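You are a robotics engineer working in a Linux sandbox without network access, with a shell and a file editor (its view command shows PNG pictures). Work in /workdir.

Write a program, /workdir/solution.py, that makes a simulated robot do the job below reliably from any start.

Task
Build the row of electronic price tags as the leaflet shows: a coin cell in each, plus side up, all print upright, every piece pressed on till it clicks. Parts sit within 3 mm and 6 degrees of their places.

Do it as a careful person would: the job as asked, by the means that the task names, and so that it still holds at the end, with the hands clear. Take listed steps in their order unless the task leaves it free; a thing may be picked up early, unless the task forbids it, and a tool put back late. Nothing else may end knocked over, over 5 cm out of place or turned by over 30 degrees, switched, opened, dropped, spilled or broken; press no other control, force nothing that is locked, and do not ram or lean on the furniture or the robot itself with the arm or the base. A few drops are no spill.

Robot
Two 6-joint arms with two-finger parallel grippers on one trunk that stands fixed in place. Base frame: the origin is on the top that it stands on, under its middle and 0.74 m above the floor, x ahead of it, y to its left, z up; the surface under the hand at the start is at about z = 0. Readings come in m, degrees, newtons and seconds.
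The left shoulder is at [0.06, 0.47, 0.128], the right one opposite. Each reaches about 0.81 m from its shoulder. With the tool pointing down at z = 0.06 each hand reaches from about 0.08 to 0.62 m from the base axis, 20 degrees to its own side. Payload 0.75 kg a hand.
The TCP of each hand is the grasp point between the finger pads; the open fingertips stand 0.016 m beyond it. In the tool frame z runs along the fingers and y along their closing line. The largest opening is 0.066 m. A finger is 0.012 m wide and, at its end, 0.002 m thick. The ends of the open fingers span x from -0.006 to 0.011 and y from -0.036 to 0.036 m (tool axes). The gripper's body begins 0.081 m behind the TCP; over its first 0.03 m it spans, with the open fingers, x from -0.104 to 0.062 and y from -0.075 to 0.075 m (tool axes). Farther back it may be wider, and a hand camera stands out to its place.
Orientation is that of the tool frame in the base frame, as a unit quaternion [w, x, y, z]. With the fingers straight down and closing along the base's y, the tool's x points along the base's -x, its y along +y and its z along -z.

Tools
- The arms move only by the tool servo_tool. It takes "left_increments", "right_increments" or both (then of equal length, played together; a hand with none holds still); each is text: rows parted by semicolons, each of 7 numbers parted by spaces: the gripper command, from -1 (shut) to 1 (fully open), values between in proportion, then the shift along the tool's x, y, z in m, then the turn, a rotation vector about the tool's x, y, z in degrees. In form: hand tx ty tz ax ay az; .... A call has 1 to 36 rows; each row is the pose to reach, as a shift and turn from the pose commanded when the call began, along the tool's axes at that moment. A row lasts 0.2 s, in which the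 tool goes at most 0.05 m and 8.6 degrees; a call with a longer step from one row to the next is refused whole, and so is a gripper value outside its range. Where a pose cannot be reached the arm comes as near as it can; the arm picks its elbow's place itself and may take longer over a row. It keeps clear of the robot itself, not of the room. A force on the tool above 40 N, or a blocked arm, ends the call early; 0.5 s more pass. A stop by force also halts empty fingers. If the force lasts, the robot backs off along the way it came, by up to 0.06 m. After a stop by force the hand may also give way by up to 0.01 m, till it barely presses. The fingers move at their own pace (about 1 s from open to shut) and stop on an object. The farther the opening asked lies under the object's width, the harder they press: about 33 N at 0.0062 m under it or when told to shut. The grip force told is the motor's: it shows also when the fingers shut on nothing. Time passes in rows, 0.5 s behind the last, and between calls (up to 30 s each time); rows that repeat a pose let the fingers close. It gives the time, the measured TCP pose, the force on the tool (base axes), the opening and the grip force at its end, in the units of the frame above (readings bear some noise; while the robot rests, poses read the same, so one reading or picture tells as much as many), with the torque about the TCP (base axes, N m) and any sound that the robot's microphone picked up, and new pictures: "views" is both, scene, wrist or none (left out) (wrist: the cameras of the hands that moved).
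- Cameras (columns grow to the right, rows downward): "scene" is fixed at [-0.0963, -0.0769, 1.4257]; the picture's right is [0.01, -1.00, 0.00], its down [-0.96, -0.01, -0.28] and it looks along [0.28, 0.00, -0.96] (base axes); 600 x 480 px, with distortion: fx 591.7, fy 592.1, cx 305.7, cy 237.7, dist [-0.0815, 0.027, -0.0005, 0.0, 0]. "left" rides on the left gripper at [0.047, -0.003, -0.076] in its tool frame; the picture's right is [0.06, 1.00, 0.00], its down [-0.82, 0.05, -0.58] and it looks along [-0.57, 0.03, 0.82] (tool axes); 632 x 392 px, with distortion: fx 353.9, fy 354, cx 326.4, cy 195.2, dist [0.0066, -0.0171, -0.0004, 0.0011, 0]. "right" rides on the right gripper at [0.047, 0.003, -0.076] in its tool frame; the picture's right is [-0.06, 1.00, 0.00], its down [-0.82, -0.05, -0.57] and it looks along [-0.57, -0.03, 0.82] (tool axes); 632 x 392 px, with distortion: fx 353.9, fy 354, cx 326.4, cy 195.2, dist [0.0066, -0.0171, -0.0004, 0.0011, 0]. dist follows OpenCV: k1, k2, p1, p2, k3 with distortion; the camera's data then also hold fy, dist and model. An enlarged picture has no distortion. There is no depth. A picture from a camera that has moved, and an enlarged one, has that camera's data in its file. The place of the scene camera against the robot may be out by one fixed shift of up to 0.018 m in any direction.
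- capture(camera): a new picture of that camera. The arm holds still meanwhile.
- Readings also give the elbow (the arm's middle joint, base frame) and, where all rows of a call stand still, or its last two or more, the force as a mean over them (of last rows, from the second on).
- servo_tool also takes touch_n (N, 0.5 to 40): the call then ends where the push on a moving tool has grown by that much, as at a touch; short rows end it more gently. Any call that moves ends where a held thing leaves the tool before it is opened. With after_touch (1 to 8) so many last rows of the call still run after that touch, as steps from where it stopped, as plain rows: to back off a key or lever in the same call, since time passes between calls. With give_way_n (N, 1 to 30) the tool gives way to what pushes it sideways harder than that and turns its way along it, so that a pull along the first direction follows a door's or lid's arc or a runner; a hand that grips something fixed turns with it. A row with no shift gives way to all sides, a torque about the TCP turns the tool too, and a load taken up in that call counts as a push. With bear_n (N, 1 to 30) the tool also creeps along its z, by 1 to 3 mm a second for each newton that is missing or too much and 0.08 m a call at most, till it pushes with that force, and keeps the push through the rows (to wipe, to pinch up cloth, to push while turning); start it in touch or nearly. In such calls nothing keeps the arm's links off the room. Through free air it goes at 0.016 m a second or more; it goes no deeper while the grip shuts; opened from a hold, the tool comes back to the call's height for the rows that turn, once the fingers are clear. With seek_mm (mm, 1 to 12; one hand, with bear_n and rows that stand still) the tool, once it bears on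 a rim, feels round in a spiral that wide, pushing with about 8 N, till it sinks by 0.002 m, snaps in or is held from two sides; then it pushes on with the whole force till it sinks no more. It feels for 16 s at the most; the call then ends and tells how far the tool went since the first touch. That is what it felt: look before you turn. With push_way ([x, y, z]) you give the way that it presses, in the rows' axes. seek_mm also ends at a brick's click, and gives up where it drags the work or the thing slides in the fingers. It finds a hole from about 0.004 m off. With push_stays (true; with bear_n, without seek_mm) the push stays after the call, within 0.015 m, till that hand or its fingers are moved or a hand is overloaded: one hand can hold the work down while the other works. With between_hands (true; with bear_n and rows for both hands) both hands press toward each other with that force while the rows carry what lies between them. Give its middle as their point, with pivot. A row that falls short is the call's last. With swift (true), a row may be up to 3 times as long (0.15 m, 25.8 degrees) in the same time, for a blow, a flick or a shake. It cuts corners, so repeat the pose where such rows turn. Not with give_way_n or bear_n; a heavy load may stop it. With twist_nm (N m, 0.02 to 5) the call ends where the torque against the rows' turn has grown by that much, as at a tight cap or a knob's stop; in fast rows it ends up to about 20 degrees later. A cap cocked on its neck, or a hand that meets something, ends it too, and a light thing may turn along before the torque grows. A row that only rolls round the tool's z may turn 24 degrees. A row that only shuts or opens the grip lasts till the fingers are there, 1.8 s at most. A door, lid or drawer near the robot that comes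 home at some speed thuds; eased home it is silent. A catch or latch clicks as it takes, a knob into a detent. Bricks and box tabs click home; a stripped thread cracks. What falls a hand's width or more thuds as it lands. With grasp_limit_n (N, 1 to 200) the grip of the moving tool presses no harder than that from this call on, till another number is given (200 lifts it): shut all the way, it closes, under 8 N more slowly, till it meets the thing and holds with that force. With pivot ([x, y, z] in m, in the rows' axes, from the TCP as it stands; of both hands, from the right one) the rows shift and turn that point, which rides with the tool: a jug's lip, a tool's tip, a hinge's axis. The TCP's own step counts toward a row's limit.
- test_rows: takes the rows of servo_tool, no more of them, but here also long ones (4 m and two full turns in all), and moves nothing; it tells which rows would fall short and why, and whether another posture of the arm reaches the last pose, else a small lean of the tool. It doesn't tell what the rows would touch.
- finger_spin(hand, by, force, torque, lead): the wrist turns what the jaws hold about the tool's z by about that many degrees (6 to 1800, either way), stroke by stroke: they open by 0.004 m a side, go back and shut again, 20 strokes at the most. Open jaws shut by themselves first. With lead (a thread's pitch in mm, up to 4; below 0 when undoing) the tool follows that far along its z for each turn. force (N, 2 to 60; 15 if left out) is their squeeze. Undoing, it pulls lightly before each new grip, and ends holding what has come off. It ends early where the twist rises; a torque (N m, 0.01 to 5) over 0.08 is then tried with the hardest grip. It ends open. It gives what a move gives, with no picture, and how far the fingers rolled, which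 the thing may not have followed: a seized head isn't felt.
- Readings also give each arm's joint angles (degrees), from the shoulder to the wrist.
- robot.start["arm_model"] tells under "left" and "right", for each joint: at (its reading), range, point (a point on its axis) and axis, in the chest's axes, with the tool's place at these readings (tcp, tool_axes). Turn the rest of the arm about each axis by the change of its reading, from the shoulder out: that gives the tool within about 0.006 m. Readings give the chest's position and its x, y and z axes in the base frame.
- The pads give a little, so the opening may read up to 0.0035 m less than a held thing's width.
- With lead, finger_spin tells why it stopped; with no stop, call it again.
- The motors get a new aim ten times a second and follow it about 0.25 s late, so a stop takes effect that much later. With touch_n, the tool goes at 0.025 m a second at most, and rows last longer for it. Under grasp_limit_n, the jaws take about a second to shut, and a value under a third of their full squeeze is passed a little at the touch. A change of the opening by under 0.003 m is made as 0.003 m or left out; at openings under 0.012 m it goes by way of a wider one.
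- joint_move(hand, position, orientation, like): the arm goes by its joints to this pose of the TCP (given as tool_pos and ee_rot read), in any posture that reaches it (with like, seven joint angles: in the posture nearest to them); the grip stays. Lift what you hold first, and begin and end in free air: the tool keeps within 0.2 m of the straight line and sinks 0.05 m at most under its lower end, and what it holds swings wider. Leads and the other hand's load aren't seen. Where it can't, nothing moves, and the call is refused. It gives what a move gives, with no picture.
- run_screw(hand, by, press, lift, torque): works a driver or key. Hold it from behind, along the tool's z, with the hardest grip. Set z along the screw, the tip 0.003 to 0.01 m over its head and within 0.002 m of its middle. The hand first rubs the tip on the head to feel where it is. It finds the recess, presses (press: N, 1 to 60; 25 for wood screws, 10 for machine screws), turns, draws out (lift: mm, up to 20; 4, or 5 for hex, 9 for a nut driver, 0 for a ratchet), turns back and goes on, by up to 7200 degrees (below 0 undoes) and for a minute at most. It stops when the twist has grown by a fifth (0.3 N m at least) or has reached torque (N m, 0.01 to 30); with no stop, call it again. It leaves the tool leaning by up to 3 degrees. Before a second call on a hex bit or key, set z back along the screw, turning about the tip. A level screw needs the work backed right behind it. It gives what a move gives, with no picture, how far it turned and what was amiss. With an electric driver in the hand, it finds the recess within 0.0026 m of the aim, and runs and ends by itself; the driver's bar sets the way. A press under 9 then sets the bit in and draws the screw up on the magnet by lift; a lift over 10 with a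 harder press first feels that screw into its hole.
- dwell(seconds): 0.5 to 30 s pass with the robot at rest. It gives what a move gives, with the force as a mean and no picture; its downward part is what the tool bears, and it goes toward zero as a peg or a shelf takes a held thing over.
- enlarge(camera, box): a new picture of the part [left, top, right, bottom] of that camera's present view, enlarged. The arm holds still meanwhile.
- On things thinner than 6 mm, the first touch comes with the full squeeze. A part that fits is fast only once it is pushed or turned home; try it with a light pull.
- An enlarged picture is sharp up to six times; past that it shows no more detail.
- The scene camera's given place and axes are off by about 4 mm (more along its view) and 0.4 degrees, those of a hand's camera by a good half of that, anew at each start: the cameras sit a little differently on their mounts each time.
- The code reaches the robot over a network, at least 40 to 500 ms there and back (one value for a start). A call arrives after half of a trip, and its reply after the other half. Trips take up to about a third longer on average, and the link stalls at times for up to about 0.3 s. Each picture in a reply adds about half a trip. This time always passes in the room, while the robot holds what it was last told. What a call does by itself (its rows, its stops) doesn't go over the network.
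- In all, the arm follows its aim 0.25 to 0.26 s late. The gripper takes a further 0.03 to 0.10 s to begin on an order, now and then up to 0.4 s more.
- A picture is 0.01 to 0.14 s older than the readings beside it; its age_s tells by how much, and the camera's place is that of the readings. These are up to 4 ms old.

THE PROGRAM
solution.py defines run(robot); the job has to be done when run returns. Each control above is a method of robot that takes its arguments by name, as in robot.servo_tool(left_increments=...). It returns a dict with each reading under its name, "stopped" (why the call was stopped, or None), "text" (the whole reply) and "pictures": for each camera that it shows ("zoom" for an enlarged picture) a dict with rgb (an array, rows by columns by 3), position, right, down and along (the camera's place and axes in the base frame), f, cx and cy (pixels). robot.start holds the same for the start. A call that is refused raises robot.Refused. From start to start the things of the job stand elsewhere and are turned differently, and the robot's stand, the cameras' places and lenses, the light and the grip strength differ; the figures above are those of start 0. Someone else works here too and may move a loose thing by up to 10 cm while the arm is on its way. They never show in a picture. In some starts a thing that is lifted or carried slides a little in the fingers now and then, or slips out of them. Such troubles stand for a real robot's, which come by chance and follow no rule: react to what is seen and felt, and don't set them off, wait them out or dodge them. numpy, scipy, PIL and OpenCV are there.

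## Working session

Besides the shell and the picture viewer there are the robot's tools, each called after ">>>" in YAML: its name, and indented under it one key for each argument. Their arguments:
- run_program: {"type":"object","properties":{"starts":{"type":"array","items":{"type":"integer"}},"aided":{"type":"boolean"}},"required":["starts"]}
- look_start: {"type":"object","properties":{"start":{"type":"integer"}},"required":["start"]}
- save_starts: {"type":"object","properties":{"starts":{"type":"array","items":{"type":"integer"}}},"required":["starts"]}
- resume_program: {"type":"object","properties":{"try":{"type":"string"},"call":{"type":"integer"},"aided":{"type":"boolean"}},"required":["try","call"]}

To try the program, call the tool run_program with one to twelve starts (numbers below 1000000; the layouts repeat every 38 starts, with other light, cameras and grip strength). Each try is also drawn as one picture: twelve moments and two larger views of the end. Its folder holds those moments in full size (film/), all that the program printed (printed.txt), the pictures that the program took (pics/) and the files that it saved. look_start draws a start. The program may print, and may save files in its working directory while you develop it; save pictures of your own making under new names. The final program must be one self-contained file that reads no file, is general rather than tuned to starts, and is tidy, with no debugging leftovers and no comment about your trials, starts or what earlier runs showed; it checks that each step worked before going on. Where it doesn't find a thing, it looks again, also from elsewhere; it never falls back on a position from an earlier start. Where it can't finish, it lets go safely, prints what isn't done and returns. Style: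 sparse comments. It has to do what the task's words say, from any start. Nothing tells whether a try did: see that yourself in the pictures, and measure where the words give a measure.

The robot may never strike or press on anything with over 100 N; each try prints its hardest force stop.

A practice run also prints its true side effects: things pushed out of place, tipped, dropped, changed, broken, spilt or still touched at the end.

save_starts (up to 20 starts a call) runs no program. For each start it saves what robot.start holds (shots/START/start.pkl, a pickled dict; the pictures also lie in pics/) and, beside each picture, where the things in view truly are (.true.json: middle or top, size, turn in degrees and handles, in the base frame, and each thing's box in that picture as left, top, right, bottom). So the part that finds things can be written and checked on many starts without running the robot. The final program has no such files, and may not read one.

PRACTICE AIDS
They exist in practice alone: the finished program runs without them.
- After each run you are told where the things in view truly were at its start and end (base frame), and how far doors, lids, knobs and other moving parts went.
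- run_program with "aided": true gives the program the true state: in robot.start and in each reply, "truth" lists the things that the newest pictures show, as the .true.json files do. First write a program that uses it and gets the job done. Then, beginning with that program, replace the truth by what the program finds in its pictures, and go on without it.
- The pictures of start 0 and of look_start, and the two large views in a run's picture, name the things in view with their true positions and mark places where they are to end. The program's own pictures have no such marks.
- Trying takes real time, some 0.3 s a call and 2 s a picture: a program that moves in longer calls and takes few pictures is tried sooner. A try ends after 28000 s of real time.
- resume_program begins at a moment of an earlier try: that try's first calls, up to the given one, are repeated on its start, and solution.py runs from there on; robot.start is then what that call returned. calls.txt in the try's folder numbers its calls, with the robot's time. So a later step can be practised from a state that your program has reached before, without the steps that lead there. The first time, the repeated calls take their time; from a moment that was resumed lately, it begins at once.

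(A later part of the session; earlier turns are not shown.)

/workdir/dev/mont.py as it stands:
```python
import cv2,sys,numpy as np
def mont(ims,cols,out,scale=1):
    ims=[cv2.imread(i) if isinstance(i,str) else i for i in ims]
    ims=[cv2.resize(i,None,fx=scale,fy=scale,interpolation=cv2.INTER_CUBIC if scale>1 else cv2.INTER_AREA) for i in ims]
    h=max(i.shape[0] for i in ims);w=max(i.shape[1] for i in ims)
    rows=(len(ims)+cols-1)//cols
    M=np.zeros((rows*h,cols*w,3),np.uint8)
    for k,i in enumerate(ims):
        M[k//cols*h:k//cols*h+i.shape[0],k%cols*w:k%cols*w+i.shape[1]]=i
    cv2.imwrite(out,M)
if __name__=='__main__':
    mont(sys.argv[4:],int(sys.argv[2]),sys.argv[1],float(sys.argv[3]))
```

View /workdir/dev/m.png

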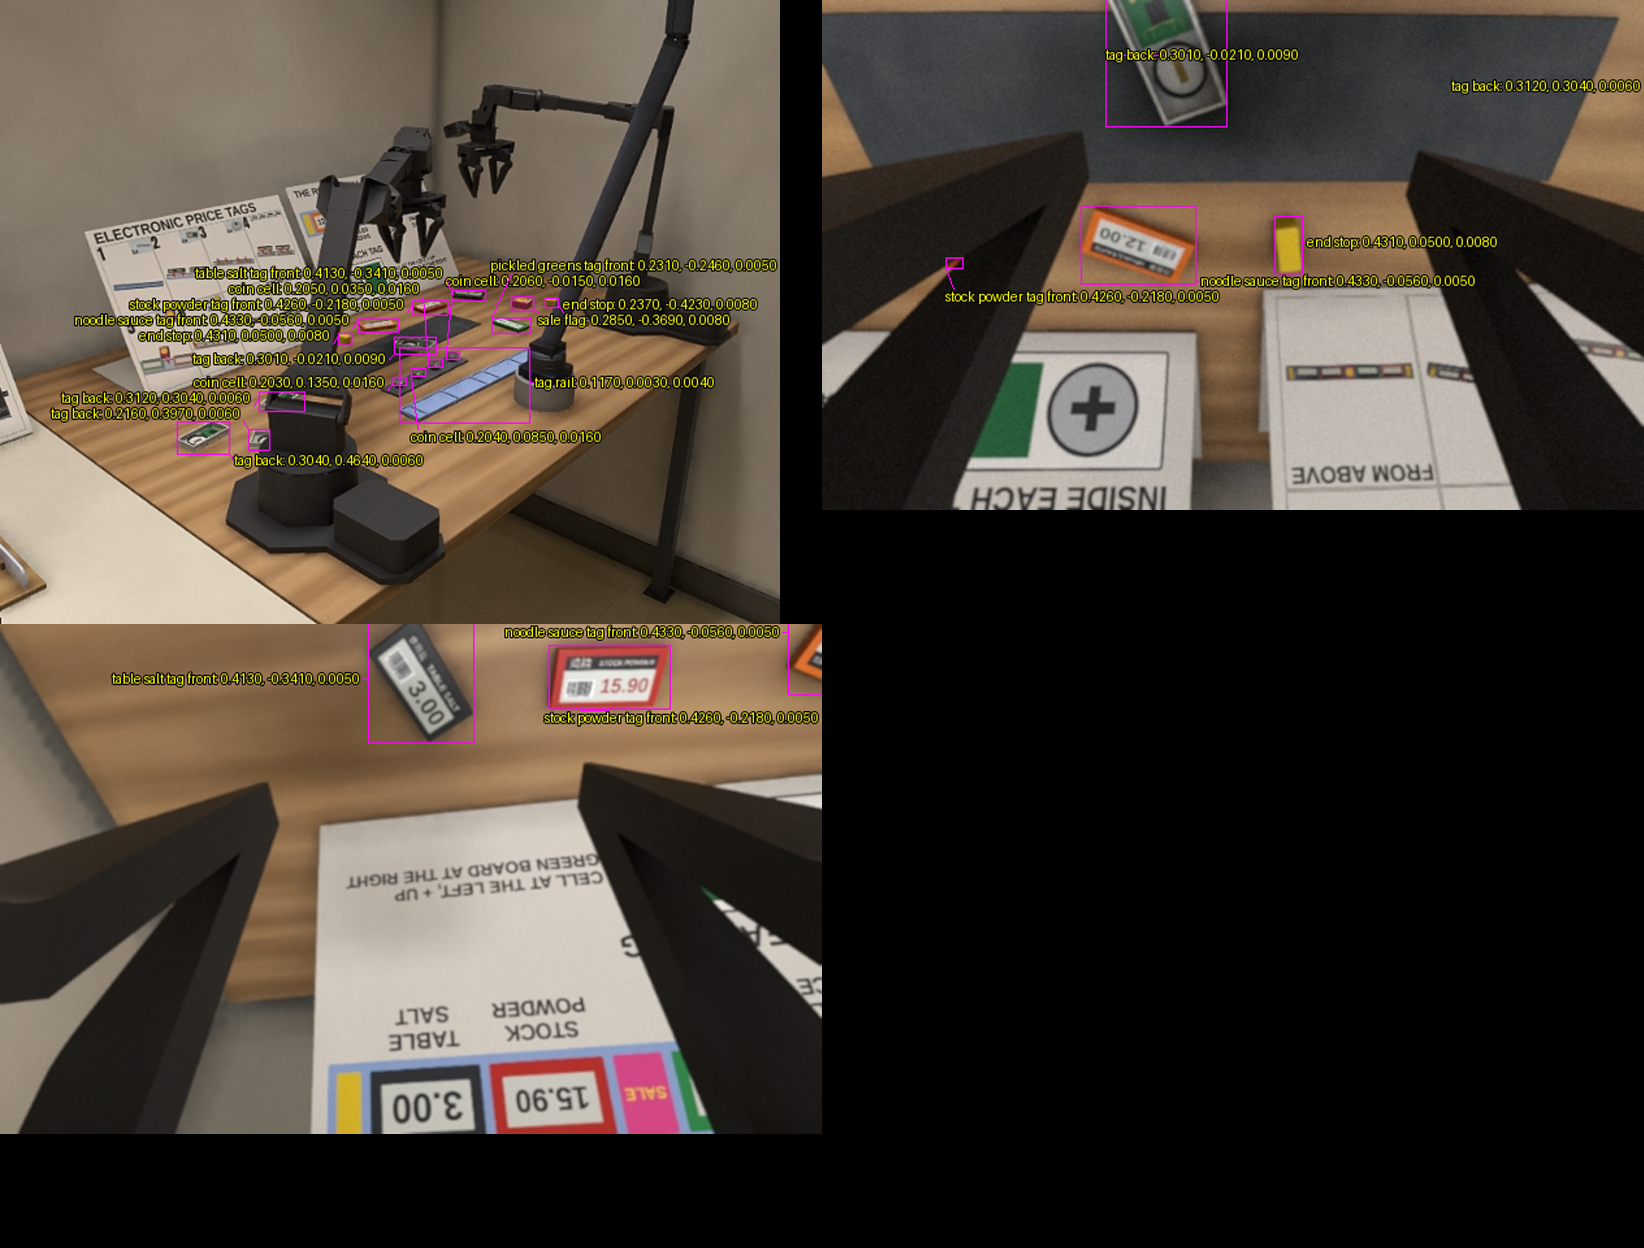

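View /workdir/dev/m2.png

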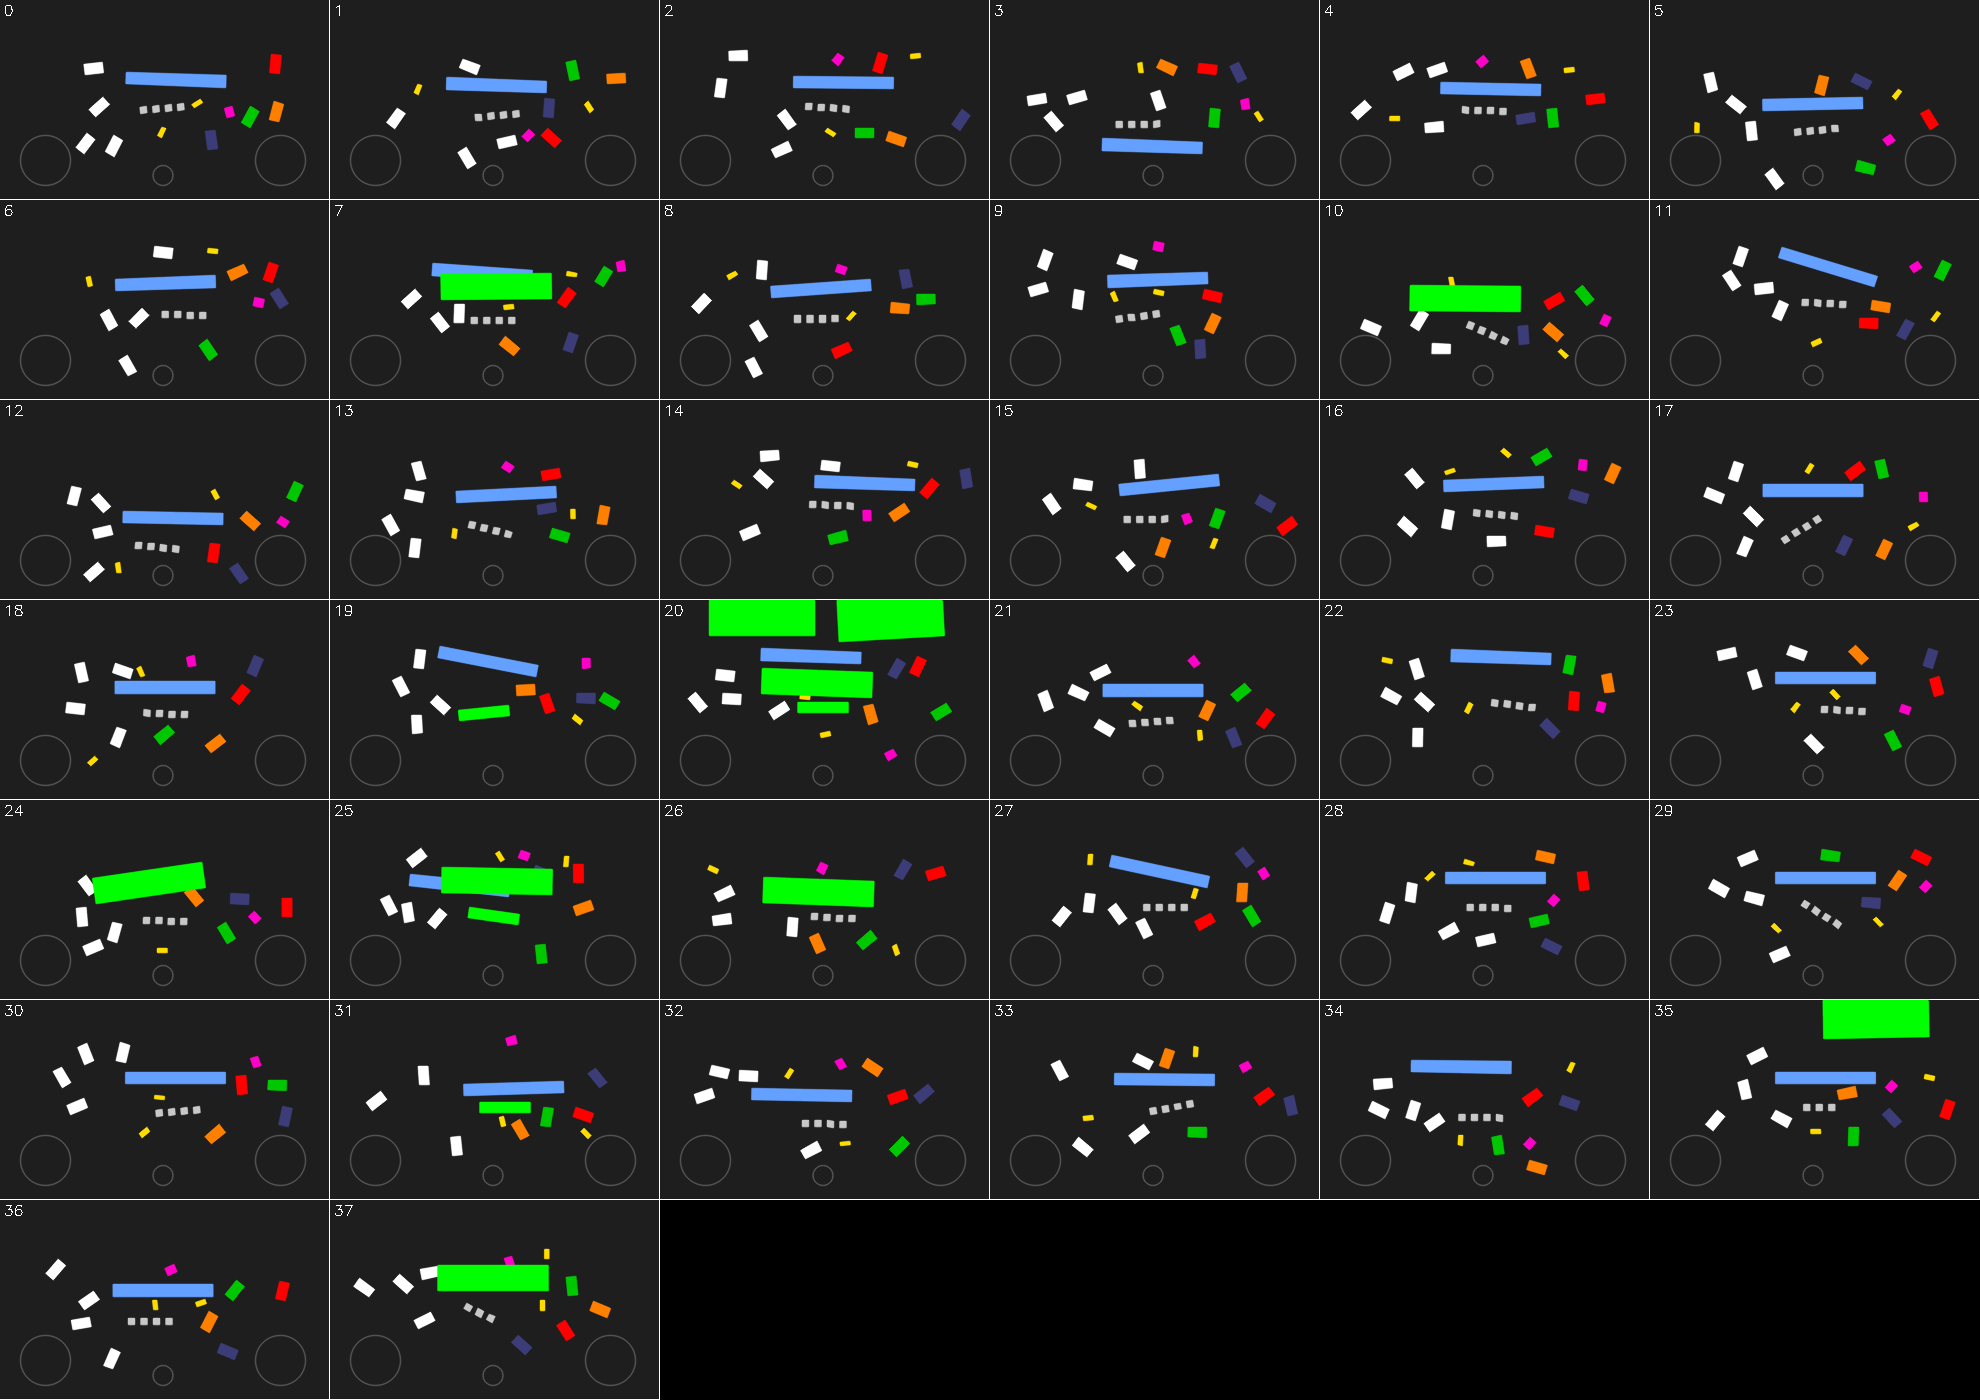

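```bash
cd /workdir; cat > solution.py <<'E'
def run(robot):
    for box in ([135,5,235,85],[225,15,325,95],[135,70,235,150],[225,80,325,160],[330,30,545,185],[225,150,325,230],[315,160,415,240],[270,220,370,300]):
        r=robot.enlarge(camera="scene",box=box)
        print(r['text'], r['pictures']['zoom']['rgb'].shape)
E
```

```text
(no output)
```

>>> run_program:
  starts: [1]
  aided: true

```text
start 1: the program ran to its end; ended at 4 s after 8 calls; force stops 0; side effects: none; picture: runs/004_start1/film.png
truly, at the start (base frame, m): tag rail middle [0.361, -0.014, 0.007], turned -92.0 degrees; coin cell middle [0.232, 0.058, 0.016], turned -85.0 degrees; coin cell middle [0.237, 0.008, 0.016], turned -85.0 degrees; coin cell middle [0.241, -0.042, 0.016], turned -85.0 degrees; coin cell middle [0.246, -0.092, 0.016], turned -85.0 degrees; end stop middle [0.345, 0.3, 0.008], turned 69.0 degrees; tag back middle [0.134, -0.056, 0.006], turned -77.0 degrees; noodle sauce tag front middle [0.388, -0.493, 0.005], turned -86.0 degrees; tag back middle [0.07, 0.104, 0.006], turned 32.0 degrees; pickled greens tag front middle [0.42, -0.319, 0.005], turned -168.0 degrees; sale flag middle [0.16, -0.141, 0.008], turned -135.0 degrees; tag back middle [0.229, 0.388, 0.006], turned -35.0 degrees; stock powder tag front middle [0.151, -0.233, 0.005], turned -132.0 degrees; tag back middle [0.435, 0.093, 0.007], turned 69.0 degrees; table salt tag front middle [0.269, -0.224, 0.005], turned -4.0 degrees; end stop middle [0.274, -0.384, 0.008], turned -57.0 degrees
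truly, at the end (base frame, m): tag rail middle [0.361, -0.014, 0.007], turned -92.0 degrees; coin cell middle [0.232, 0.058, 0.016], turned -85.0 degrees; coin cell middle [0.237, 0.008, 0.016], turned -85.0 degrees; coin cell middle [0.241, -0.042, 0.016], turned -85.0 degrees; coin cell middle [0.246, -0.092, 0.016], turned -85.0 degrees; end stop middle [0.345, 0.3, 0.008], turned 69.0 degrees; tag back middle [0.134, -0.056, 0.006], turned -77.0 degrees; noodle sauce tag front middle [0.388, -0.493, 0.005], turned -86.0 degrees; tag back middle [0.07, 0.104, 0.006], turned 32.0 degrees; pickled greens tag front middle [0.42, -0.319, 0.005], turned -168.0 degrees; sale flag middle [0.16, -0.141, 0.008], turned -135.0 degrees; tag back middle [0.229, 0.388, 0.006], turned -35.0 degrees; stock powder tag front middle [0.151, -0.233, 0.005], turned -132.0 degrees; tag back middle [0.435, 0.093, 0.007], turned 69.0 degrees; table salt tag front middle [0.269, -0.224, 0.005], turned -4.0 degrees; end stop middle [0.274, -0.384, 0.008], turned -57.0 degrees
5.63 times; it has an f, cx and cy of its own (479, 600, 3)
5.75 times; it has an f, cx and cy of its own (479, 600, 3)
5.78 times; it has an f, cx and cy of its own (479, 600, 3)
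5.88 times; it has an f, cx and cy of its own (479, 600, 3)
2.69 times; it has an f, cx and cy of its own (479, 600, 3)
5.96 times; it has an f, cx and cy of its own (479, 600, 3)
5.95 times; it has an f, cx and cy of its own (479, 600, 3)
5.97 times; it has an f, cx and cy of its own (479, 600, 3)
```

```bash
cd /workdir; ls runs/004_start1 runs/004_start1/pics; python3 dev/mont.py dev/m.png 3 1 runs/004_start1/pics/*zoom.png
```

```text
runs/004_start1:
calls.txt
film
film.png
pics
printed.txt
solution.py

runs/004_start1/pics:
000_left.json
000_left.png
000_right.json
000_right.png
000_scene.json
000_scene.png
001_zoom.json
001_zoom.png
002_zoom.json
002_zoom.png
003_zoom.json
003_zoom.png
004_zoom.json
004_zoom.png
005_zoom.json
005_zoom.png
006_zoom.json
006_zoom.png
007_zoom.json
007_zoom.png
008_zoom.json
008_zoom.png
```

View /workdir/dev/m.png

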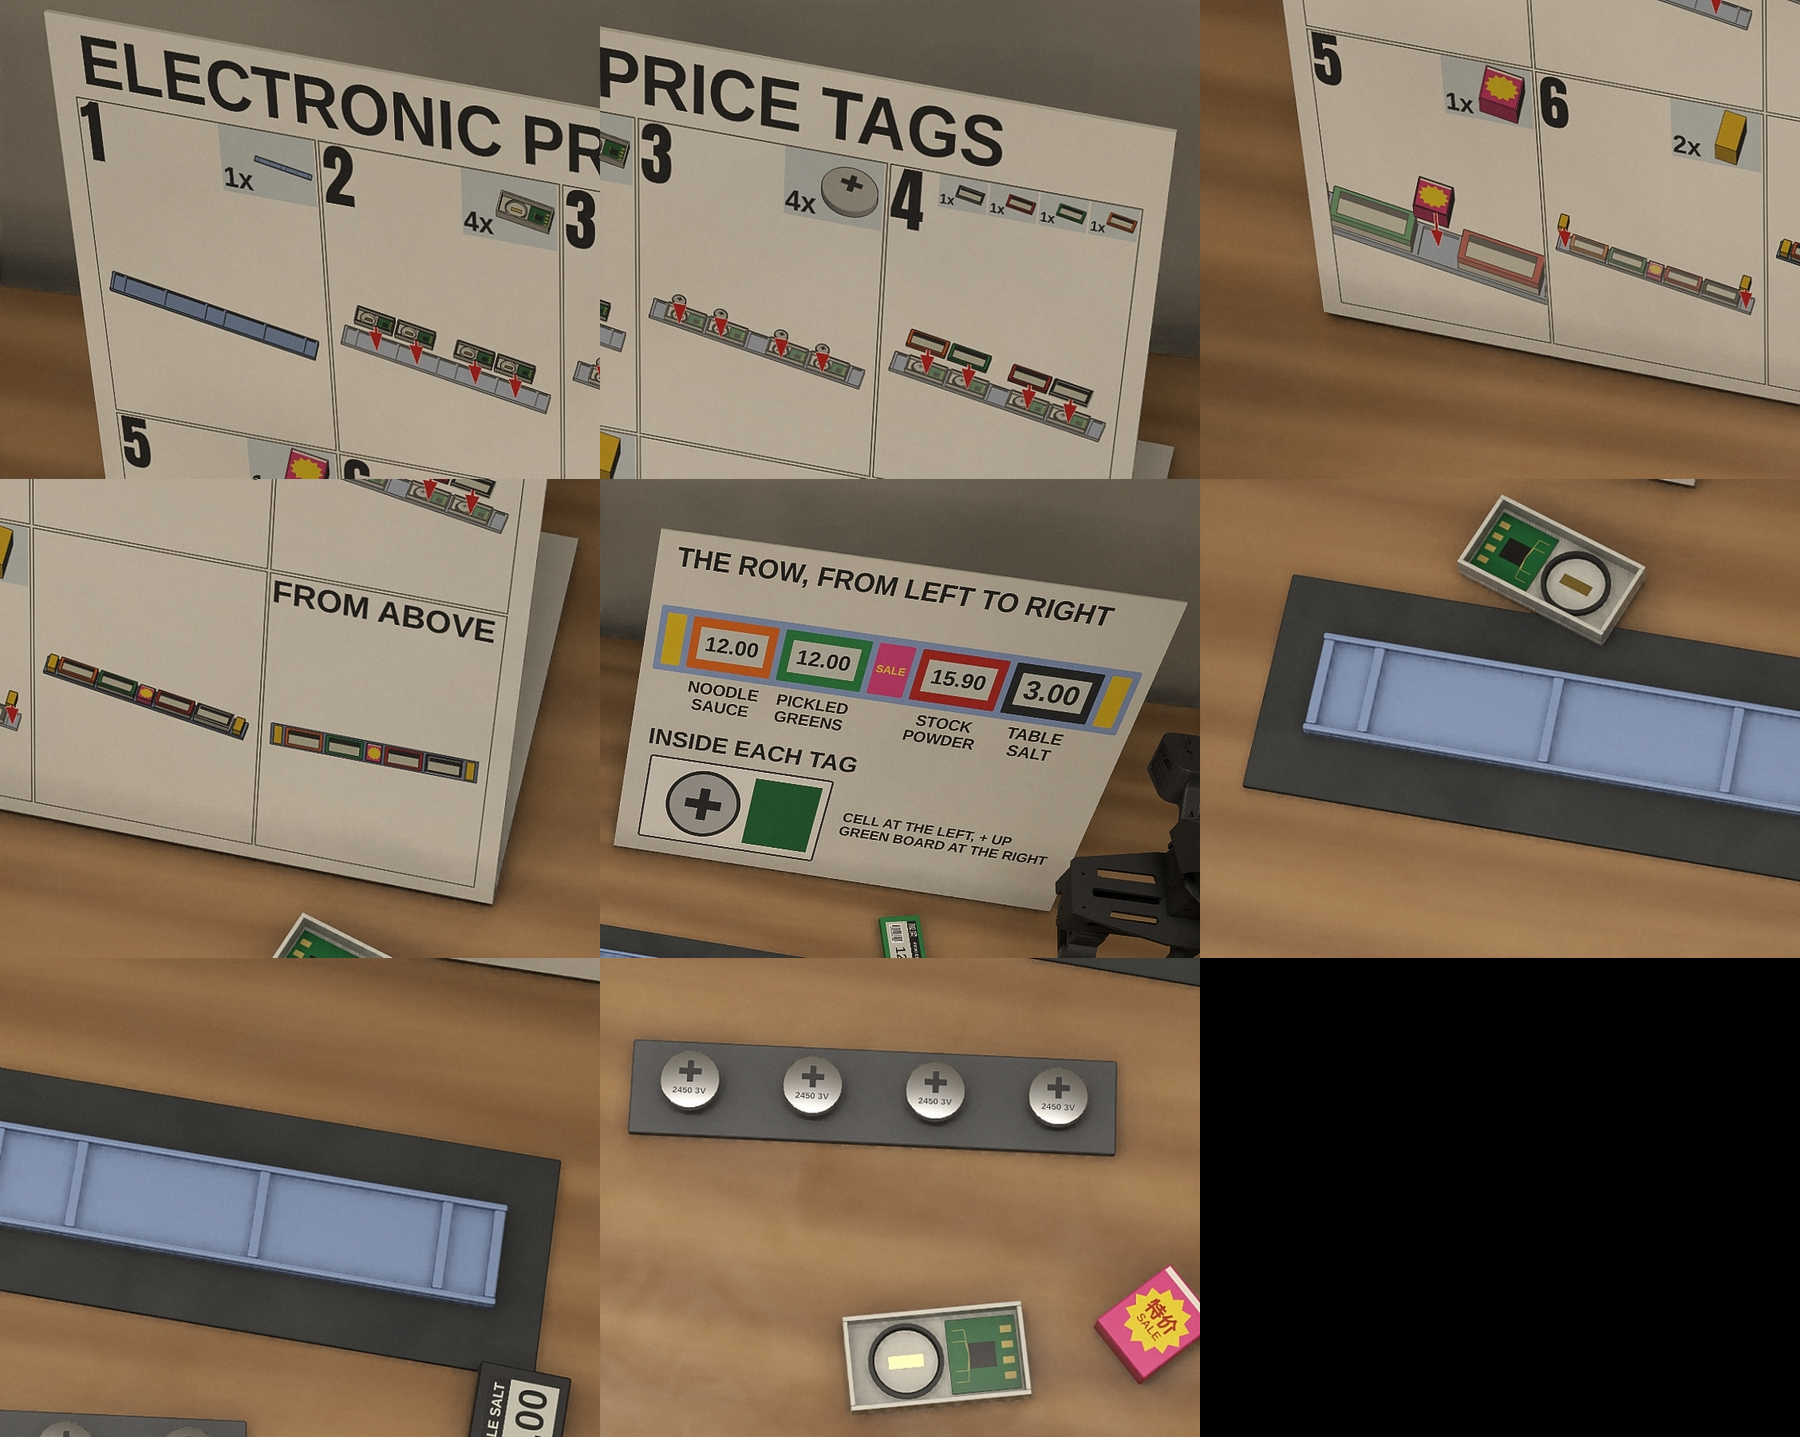

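```bash
cd /workdir; cat > dev/xlib.py <<'E'
import numpy as np, pickle, time
from scipy.spatial.transform import Rotation as Rot
def qR(q): return Rot.from_quat([q[1],q[2],q[3],q[0]]).as_matrix()
def down(yaw,lean=0):
    # yaw: direction of tool x in base
    return Rot.from_euler('z',yaw-180,degrees=True).as_matrix()@np.diag([-1.,1,-1])@Rot.from_euler('y',lean,degrees=True).as_matrix()
class X:
    def __init__(s,robot):
        s.r=robot;s.last=robot.start;s.log=[];s.g={'left':1,'right':1}
        s.cmd={h:(np.array(s.last[h+'_tool_pos']),qR(s.last[h+'_ee_rot'])) for h in('left','right')}
    def pose(s,h): return np.array(s.last[h+'_tool_pos']),qR(s.last[h+'_ee_rot'])
    def call(s,h,rows,tag='',**k):
        txt=';'.join(' '.join('%.5f'%v for v in r) for r in rows)
        r=s.r.servo_tool(**{h+'_increments':txt},**k)
        s.last={**s.last,**r}
        s.log.append(dict(tag=tag,h=h,rows=rows,k=k,r=r))
        return r
    def rel(s,h,dp,dR=None,tag='',step=0.03,hold=0,**k):
        p,R=s.pose(h)
        t=R.T@np.array(dp,float)
        w=np.zeros(3) if dR is None else np.degrees(R.T@Rot.from_matrix(dR).as_rotvec())
        n=int(max(1,np.ceil(np.linalg.norm(t)/step),np.ceil(np.linalg.norm(w)/8)))
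        rows=[[s.g[h],*(t*i/n),*(w*i/n)] for i in range(1,n+1)]
        rows+= [rows[-1]]*hold
        return s.call(h,rows,tag,**k)
    def go(s,h,p,R,tag='',**k):
        p0,R0=s.pose(h)
        r=s.rel(h,np.array(p)-p0,R@R0.T,tag,**k)
        p1,R1=s.pose(h)
        print(tag,'err',((p1-p)*1000).round(1),np.degrees(Rot.from_matrix(R1@R.T).as_rotvec()).round(2),r.get(h+'_joint angles'),r.get(h+'_force'),r['stopped'])
        return r
    def save(s): pickle.dump(s.log,open('log.pkl','wb'))
E
cat > dev/e1.py <<'E'
def run(robot):
    x=X(robot);h='left'
    r=robot.test_rows(left_increments='1 0 0 0 0 0 0; 1 -0.5 0 0 0 0 0');print(r)
    r=x.go(h,[0.33,0.15,0.2],down(90),'a',views='wrist');print(r['text']);print(r.keys())
    x.go(h,[0.36,0.08,0.12],down(90),'b',views='wrist')
    x.go(h,[0.36,0.08,0.06],down(90),'c')
    x.go(h,[0.36,0.08,0.06],down(90),'c')
    x.go(h,[0.36,0.08,0.06],down(90),'c',views='both')
    for ax in range(3):
        for sg in(1,-1,-1,1):
            out=[]
            for i in range(5):
                d=np.zeros(3);d[ax]=sg*0.001
                r=x.rel(h,d,tag='step')
                out.append(((x.pose(h)[0]-[0.36,0.08,0.06])*1000).round(1).tolist())
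            print(ax,sg,out,r[h+'_force'])
    for g in(0.5,0.15,-0.25,-0.6,-1):
        x.g[h]=g;r=x.rel(h,[0,0,0],tag='grip',hold=3,views='wrist');print(g,r['left_finger_gap'],r['time_s'])
    x.g[h]=1
    for yaw in(135,180,225,270,225,180,135,90,45,0,-45):
        x.go(h,[0.36,0.08,0.10],down(yaw),'yaw',views='wrist')
    x.save()
E
cat dev/xlib.py dev/e1.py > solution.py
```

```text
(no output)
```

>>> run_program:
  starts: [1]
  aided: true

```text
start 1: the program ran to its end; ended at 105 s after 82 calls; force stops 0; side effects: none; picture: runs/005_start1/film.png
truly, at the start (base frame, m): tag rail middle [0.361, -0.014, 0.007], turned -92.0 degrees; coin cell middle [0.232, 0.058, 0.016], turned -85.0 degrees; coin cell middle [0.237, 0.008, 0.016], turned -85.0 degrees; coin cell middle [0.241, -0.042, 0.016], turned -85.0 degrees; coin cell middle [0.246, -0.092, 0.016], turned -85.0 degrees; end stop middle [0.345, 0.3, 0.008], turned 69.0 degrees; tag back middle [0.134, -0.056, 0.006], turned -77.0 degrees; noodle sauce tag front middle [0.388, -0.493, 0.005], turned -86.0 degrees; tag back middle [0.07, 0.104, 0.006], turned 32.0 degrees; pickled greens tag front middle [0.42, -0.319, 0.005], turned -168.0 degrees; sale flag middle [0.16, -0.141, 0.008], turned -135.0 degrees; tag back middle [0.229, 0.388, 0.006], turned -35.0 degrees; stock powder tag front middle [0.151, -0.233, 0.005], turned -132.0 degrees; tag back middle [0.435, 0.093, 0.007], turned 69.0 degrees; table salt tag front middle [0.269, -0.224, 0.005], turned -4.0 degrees; end stop middle [0.274, -0.384, 0.008], turned -57.0 degrees
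truly, at the end (base frame, m): tag rail middle [0.361, -0.014, 0.007], turned -92.0 degrees; coin cell middle [0.232, 0.058, 0.016], turned -85.0 degrees; coin cell middle [0.237, 0.008, 0.016], turned -85.0 degrees; coin cell middle [0.241, -0.042, 0.016], turned -85.0 degrees; coin cell middle [0.246, -0.092, 0.016], turned -85.0 degrees; end stop middle [0.345, 0.3, 0.008], turned 69.0 degrees; tag back middle [0.134, -0.056, 0.006], turned -77.0 degrees; noodle sauce tag front middle [0.388, -0.493, 0.005], turned -86.0 degrees; tag back middle [0.07, 0.104, 0.006], turned 32.0 degrees; pickled greens tag front middle [0.42, -0.319, 0.005], turned -168.0 degrees; sale flag middle [0.16, -0.141, 0.008], turned -135.0 degrees; tag back middle [0.229, 0.388, 0.006], turned -35.0 degrees; stock powder tag front middle [0.151, -0.233, 0.005], turned -132.0 degrees; tag back middle [0.435, 0.093, 0.007], turned 69.0 degrees; table salt tag front middle [0.269, -0.224, 0.005], turned -4.0 degrees; end stop middle [0.274, -0.384, 0.008], turned -57.0 degrees
.0, -3.7], [1.3, 2.4, -4.7], [1.2, 2.4, -4.7]] [2.7, -3.3, 0.7]
0 -1 [[0.8, 2.8, -5.2], [0.2, 3.6, -6.6], [-1.1, 3.4, -7.7], [-2.2, 3.7, -9.0], [-3.2, 4.3, -9.9]] [5.7, -7.7, 0.4]
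0 1 [[-3.3, 4.3, -9.8], [-3.3, 4.3, -9.8], [-3.4, 4.2, -9.6], [-3.5, 4.4, -9.5], [-2.6, 3.6, -7.3]] [-4.2, 5.3, -2.0]
1 1 [[-2.4, 3.5, -7.1], [-2.2, 3.2, -7.1], [-2.0, 3.0, -7.1], [-2.1, 3.2, -8.2], [-2.9, 4.6, -9.0]] [5.7, -7.9, -0.5]
1 -1 [[-2.9, 4.7, -9.0], [-2.8, 4.7, -8.9], [-3.0, 5.0, -8.5], [-2.3, 4.6, -7.8], [-2.2, 4.5, -7.7]] [-4.1, 4.5, -2.1]
1 -1 [[-1.4, 3.0, -5.6], [-0.7, 2.5, -4.8], [-0.4, 1.6, -3.7], [-0.1, 1.1, -3.2], [0.7, 0.1, -3.9]] [-5.8, 7.8, 0.2]
1 1 [[0.6, -0.1, -3.9], [0.5, -0.1, -4.0], [0.4, 0.4, -5.2], [0.1, 0.8, -5.6], [-0.6, 1.4, -7.0]] [5.2, -5.8, 0.0]
2 1 [[-0.9, 1.9, -7.0], [-1.2, 2.3, -7.0], [-1.6, 2.9, -6.6], [-1.5, 2.8, -6.5], [-1.7, 3.1, -6.3]] [0.9, -1.0, -2.0]
2 -1 [[-1.6, 3.1, -6.1], [-1.5, 2.8, -6.3], [-1.4, 2.7, -6.2], [-0.9, 2.1, -6.0], [-0.8, 1.9, -6.0]] [0.9, -2.0, -0.8]
2 -1 [[-0.6, 1.6, -6.0], [-0.3, 1.3, -6.2], [-0.2, 1.2, -6.3], [-0.1, 1.1, -7.0], [0.3, 0.6, -7.2]] [1.9, -2.4, 3.0]
2 1 [[0.2, 0.7, -7.4], [0.1, 0.9, -7.5], [-0.4, 1.5, -7.5], [-0.7, 1.9, -7.5], [-1.1, 2.4, -7.5]] [0.8, -2.1, -1.9]
0.5 0.05 72.4
0.15 0.038 74.4
-0.25 0.025 76.4
-0.6 0.013 78.4
-1 0.0 80.4
yaw err [-1.2  2.6 -9.8] [ 1.22  0.86 -0.54] [52.3, 30.2, 0.0, 72.8, 0.0, 78.6, 6.7] [0.2, 0.1, -4.8] None
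yaw err [0.3 0.4 1.5] [-0.23 -0.11  0.23] [52.3, 29.0, 0.0, 72.6, 0.1, 78.3, 52.5] [3.1, -4.4, -2.9] None
yaw err [1.  0.4 3.9] [-0.23 -0.34 -0.08] [52.3, 28.8, 0.0, 72.4, -0.1, 78.4, 97.2] [-0.4, 3.6, -2.8] None
yaw err [ 0.8 -1.2  4.6] [-0.57 -0.24  0.  ] [52.3, 28.8, 0.0, 72.3, 0.2, 78.2, 142.3] [-0.2, 1.8, -0.7] None
yaw err [ 0.8 -0.1  4.3] [-0.38 -0.28  1.05] [52.4, 28.8, 0.0, 72.3, 0.0, 78.4, 98.4] [-2.2, 4.2, -0.1] None
yaw err [ 0.7 -0.9  2.3] [-0.34 -0.34  0.  ] [52.4, 29.0, 0.0, 72.4, 0.0, 78.1, 52.4] [0.0, 1.0, 2.0] None
yaw err [ 0.5 -0.1  0.6] [-0.19 -0.17 -0.18] [52.4, 29.2, 0.0, 72.5, 0.0, 78.2, 7.2] [0.8, -0.3, 2.5] None
yaw err [-0.9  1.1 -1.9] [0.49 0.32 0.16] [52.5, 29.4, 0.0, 72.5, -0.1, 78.7, -37.3] [-2.6, 3.8, -0.4] None
yaw err [-0.6 -0.1 -1.9] [ 0.17  0.19 -0.08] [52.5, 29.5, 0.0, 72.5, 0.0, 78.3, -82.7] [-2.2, 2.7, 0.3] None
yaw err [-0.2 -1.1 -2. ] [ 0.    0.   -0.23] [52.5, 29.5, 0.0, 72.5, 0.0, 78.0, -127.7] [4.2, -3.4, 1.6] None
yaw err [-0.6  0.5 -2.9] [0.41 0.08 0.33] [52.5, 29.4, 0.0, 72.7, -0.1, 78.2, -172.2] [2.6, -3.2, 0.6] None
```

```bash
cd /workdir; ls runs/005_start1; head -40 runs/005_start1/printed.txt | cut -c1-700; head -8 runs/005_start1/calls.txt | cut -c1-300; python3 dev/mont.py dev/m.png 3 1 $(ls runs/005_start1/pics/*left.png | sed -n '2,10p')
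```

```text
calls.txt
film
film.png
log.pkl
pics
printed.txt
solution.py
{'stopped': None, 'text': 'left hand would fall short: row 2 (row 2: joint 5 at its end (1 is at the shoulder); short by 0.337 m and 0.0 degrees; no clear posture reaches the last pose from here)', 'left hand would fall short': 'row 2 (row 2: joint 5 at its end (1 is at the shoulder); short by 0.337 m and 0.0 degrees; no clear posture reaches the last pose from here)', 'truth': [{'name': 'tag rail', 'centre': [0.361, -0.014, 0.007], 'size': [0.398, 0.045, 0.007], 'yaw': -92.0, 'tilt': 0, 'foot_top_z': [0.003, 0.01]}, {'name': 'coin cell', 'centre': [0.232, 0.058, 0.016], 'size': [0.024, 0.024, 0.005], 'yaw': -85.0, 'tilt': 0, 'foot_top_z': [0.013, 0.018]}, {'name': 'coin cell', 'centre': [0.
a err [ 1.3  3.1 -3.1] [ 1.05 -0.08  0.65] [49.8, 11.9, 0.0, 80.5, -0.8, 88.4, -39.7] [-4.8, 7.2, -3.3] None
time_s: 3.4
left_tool_pos: [0.3313, 0.1531, 0.1969]
left_ee_rot: [-0.006, 0.703, 0.711, 0.007]
left_force: [-4.8, 7.2, -3.3]
left_wrist_torque: [-0.07, -0.02, 0.04]
left_finger_gap: 0.066
left_grasp_force: 0.1
left_joint angles: [49.8, 11.9, 0.0, 80.5, -0.8, 88.4, -39.7]
left_elbow: [0.138, 0.3779, 0.409]
right_tool_pos: [0.3139, -0.4039, 0.2694]
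right_ee_rot: [-0.007, 0.0, 1.0, -0.003]
right_force: [1.3, 0.0, 0.7]
right_wrist_torque: [0.03, 0.09, 0.0]
right_finger_gap: 0.066
right_grasp_force: 0.1
right_joint angles: [14.7, -17.3, 0.0, 100.2, -0.1, 98.0, 14.6]
right_elbow: [0.0288, -0.4779, 0.432]
left joints allow a turn about the tool's z of: [130.0, -210.0]
chest position: [0.0002, 0.0001, 0.128]
chest axes: [[1.0, 0.0, 0.0], [0.0, 1.0, 0.0], [0.0, 0.0, 1.0]]
dict_keys(['stopped', 'text', 'time_s', 'left_tool_pos', 'left_ee_rot', 'left_force', 'left_wrist_torque', 'left_finger_gap', 'left_grasp_force', 'left_joint angles', 'left_elbow', 'right_tool_pos', 'right_ee_rot', 'right_force', 'right_wrist_torque', 'right_finger_gap', 'right_grasp_force', 'right_joint angles', 'right_elbow', "left joints allow a turn about the tool's z of", 'chest position', 'chest axes', 'truth', 'pictures'])
b err [-0.8  1.5  1.7] [ 0.41 -0.08 -0.81] [52.5, 28.3, 0.0, 69.8, -0.4, 82.2, -38.2] [-5.1, 9.0, -1.2] None
c err [ 2.3 -5.4  3.8] [-0.73 -0.73  0.16] [52.7, 31.5, 0.0, 75.7, -0.2, 71.8, -37.1] [1.7, -0.1, 3.2] None
c err [-1.6 -2.1 -1.8] [-0.08  0.08  0.32] [52.7, 31.6, 0.0, 76.8, 0.1, 71.6, -37.1] [1.3, 0.3, 3.1] None
c err [-2.2 -0.6 -2.9] [ 0.16  0.16 -0.16] [52.7, 31.6, 0.0, 77.0, 0.0, 71.8, -37.6] [1.1, -3.2, 0.4] None
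0 1 [[-2.3, 0.0, -2.9], [-2.0, 0.9, -3.0], [-0.9, 1.9, -3.7], [0.3, 2.5, -3.7], [1.5, 2.0, -3.7]] [-6.9, 6.9, -0.1]
0 -1 [[1.6, 2.0, -3.7], [1.7, 2.0, -3.7], [1.7, 2.0, -3.7], [1.3, 2.4, -4.7], [1.2, 2.4, -4.7]] [2.7, -3.3, 0.7]
0 -1 [[0.8, 2.8, -5.2], [0.2, 3.6, -6.6], [-1.1, 3.4, -7.7], [-2.2, 3.7, -9.0], [-3.2, 4.3, -9.9]] [5.7, -7.7, 0.4]
0 1 [[-3.3, 4.3, -9.8], [-3.3, 4.3, -9.8], [-3.4, 4.2, -9.6], [-3.5, 4.4, -9.5], [-2.6, 3.6, -7.3]] [-4.2, 5.3, -2.0]
1 1 [[-2.4, 3.5, -7.1], [-2.2, 3.2, -7.1], [-2.0, 3.0, -7.1], [-2.1, 3.2, -8.2], [-2.9, 4.6, -9.0]] [5.7, -7.9, -0.5]
1 -1 [[-2.9, 4.7, -9.0], [-2.8, 4.7, -8.9], [-3.0, 5.0, -8.5], [-2.3, 4.6, -7.8], [-2.2, 4.5, -7.7]] [-4.1, 4.5, -2.1]
1 -1 [[-1.4, 3.0, -5.6], [-0.7, 2.5, -4.8], [-0.4, 1.6, -3.7], [-0.1, 1.1, -3.2], [0.7, 0.1, -3.9]] [-5.8, 7.8, 0.2]
1 1 [[0.6, -0.1, -3.9], [0.5, -0.1, -4.0], [0.4, 0.4, -5.2], [0.1, 0.8, -5.6], [-0.6, 1.4, -7.0]] [5.2, -5.8, 0.0]
2 1 [[-0.9, 1.9, -7.0], [-1.2, 2.3, -7.0], [-1.6, 2.9, -6.6], [-1.5, 2.8, -6.5], [-1.7, 3.1, -6.3]] [0.9, -1.0, -2.0]
2 -1 [[-1.6, 3.1, -6.1], [-1.5, 2.8, -6.3], [-1.4, 2.7, -6.2], [-0.9, 2.1, -6.0], [-0.8, 1.9, -6.0]] [0.9, -2.0, -0.8]
2 -1 [[-0.6, 1.6, -6.0], [-0.3, 1.3, -6.2], [-0.2, 1.2, -6.3], [-0.1, 1.1, -7.0], [0.3, 0.6, -7.2]] [1.9, -2.4, 3.0]
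2 1 [[0.2, 0.7, -7.4], [0.1, 0.9, -7.5], [-0.4, 1.5, -7.5], [-0.7, 1.9, -7.5], [-1.1, 2.4, -7.5]] [0.8, -2.1, -1.9]
0.5 0.05 72.4
1 0.2 s test_rows
2 3.4 s servo_tool
3 5.2 s servo_tool
4 6.8 s servo_tool
5 7.8 s servo_tool
6 8.8 s servo_tool
7 10.1 s servo_tool
8 11.1 s servo_tool
```

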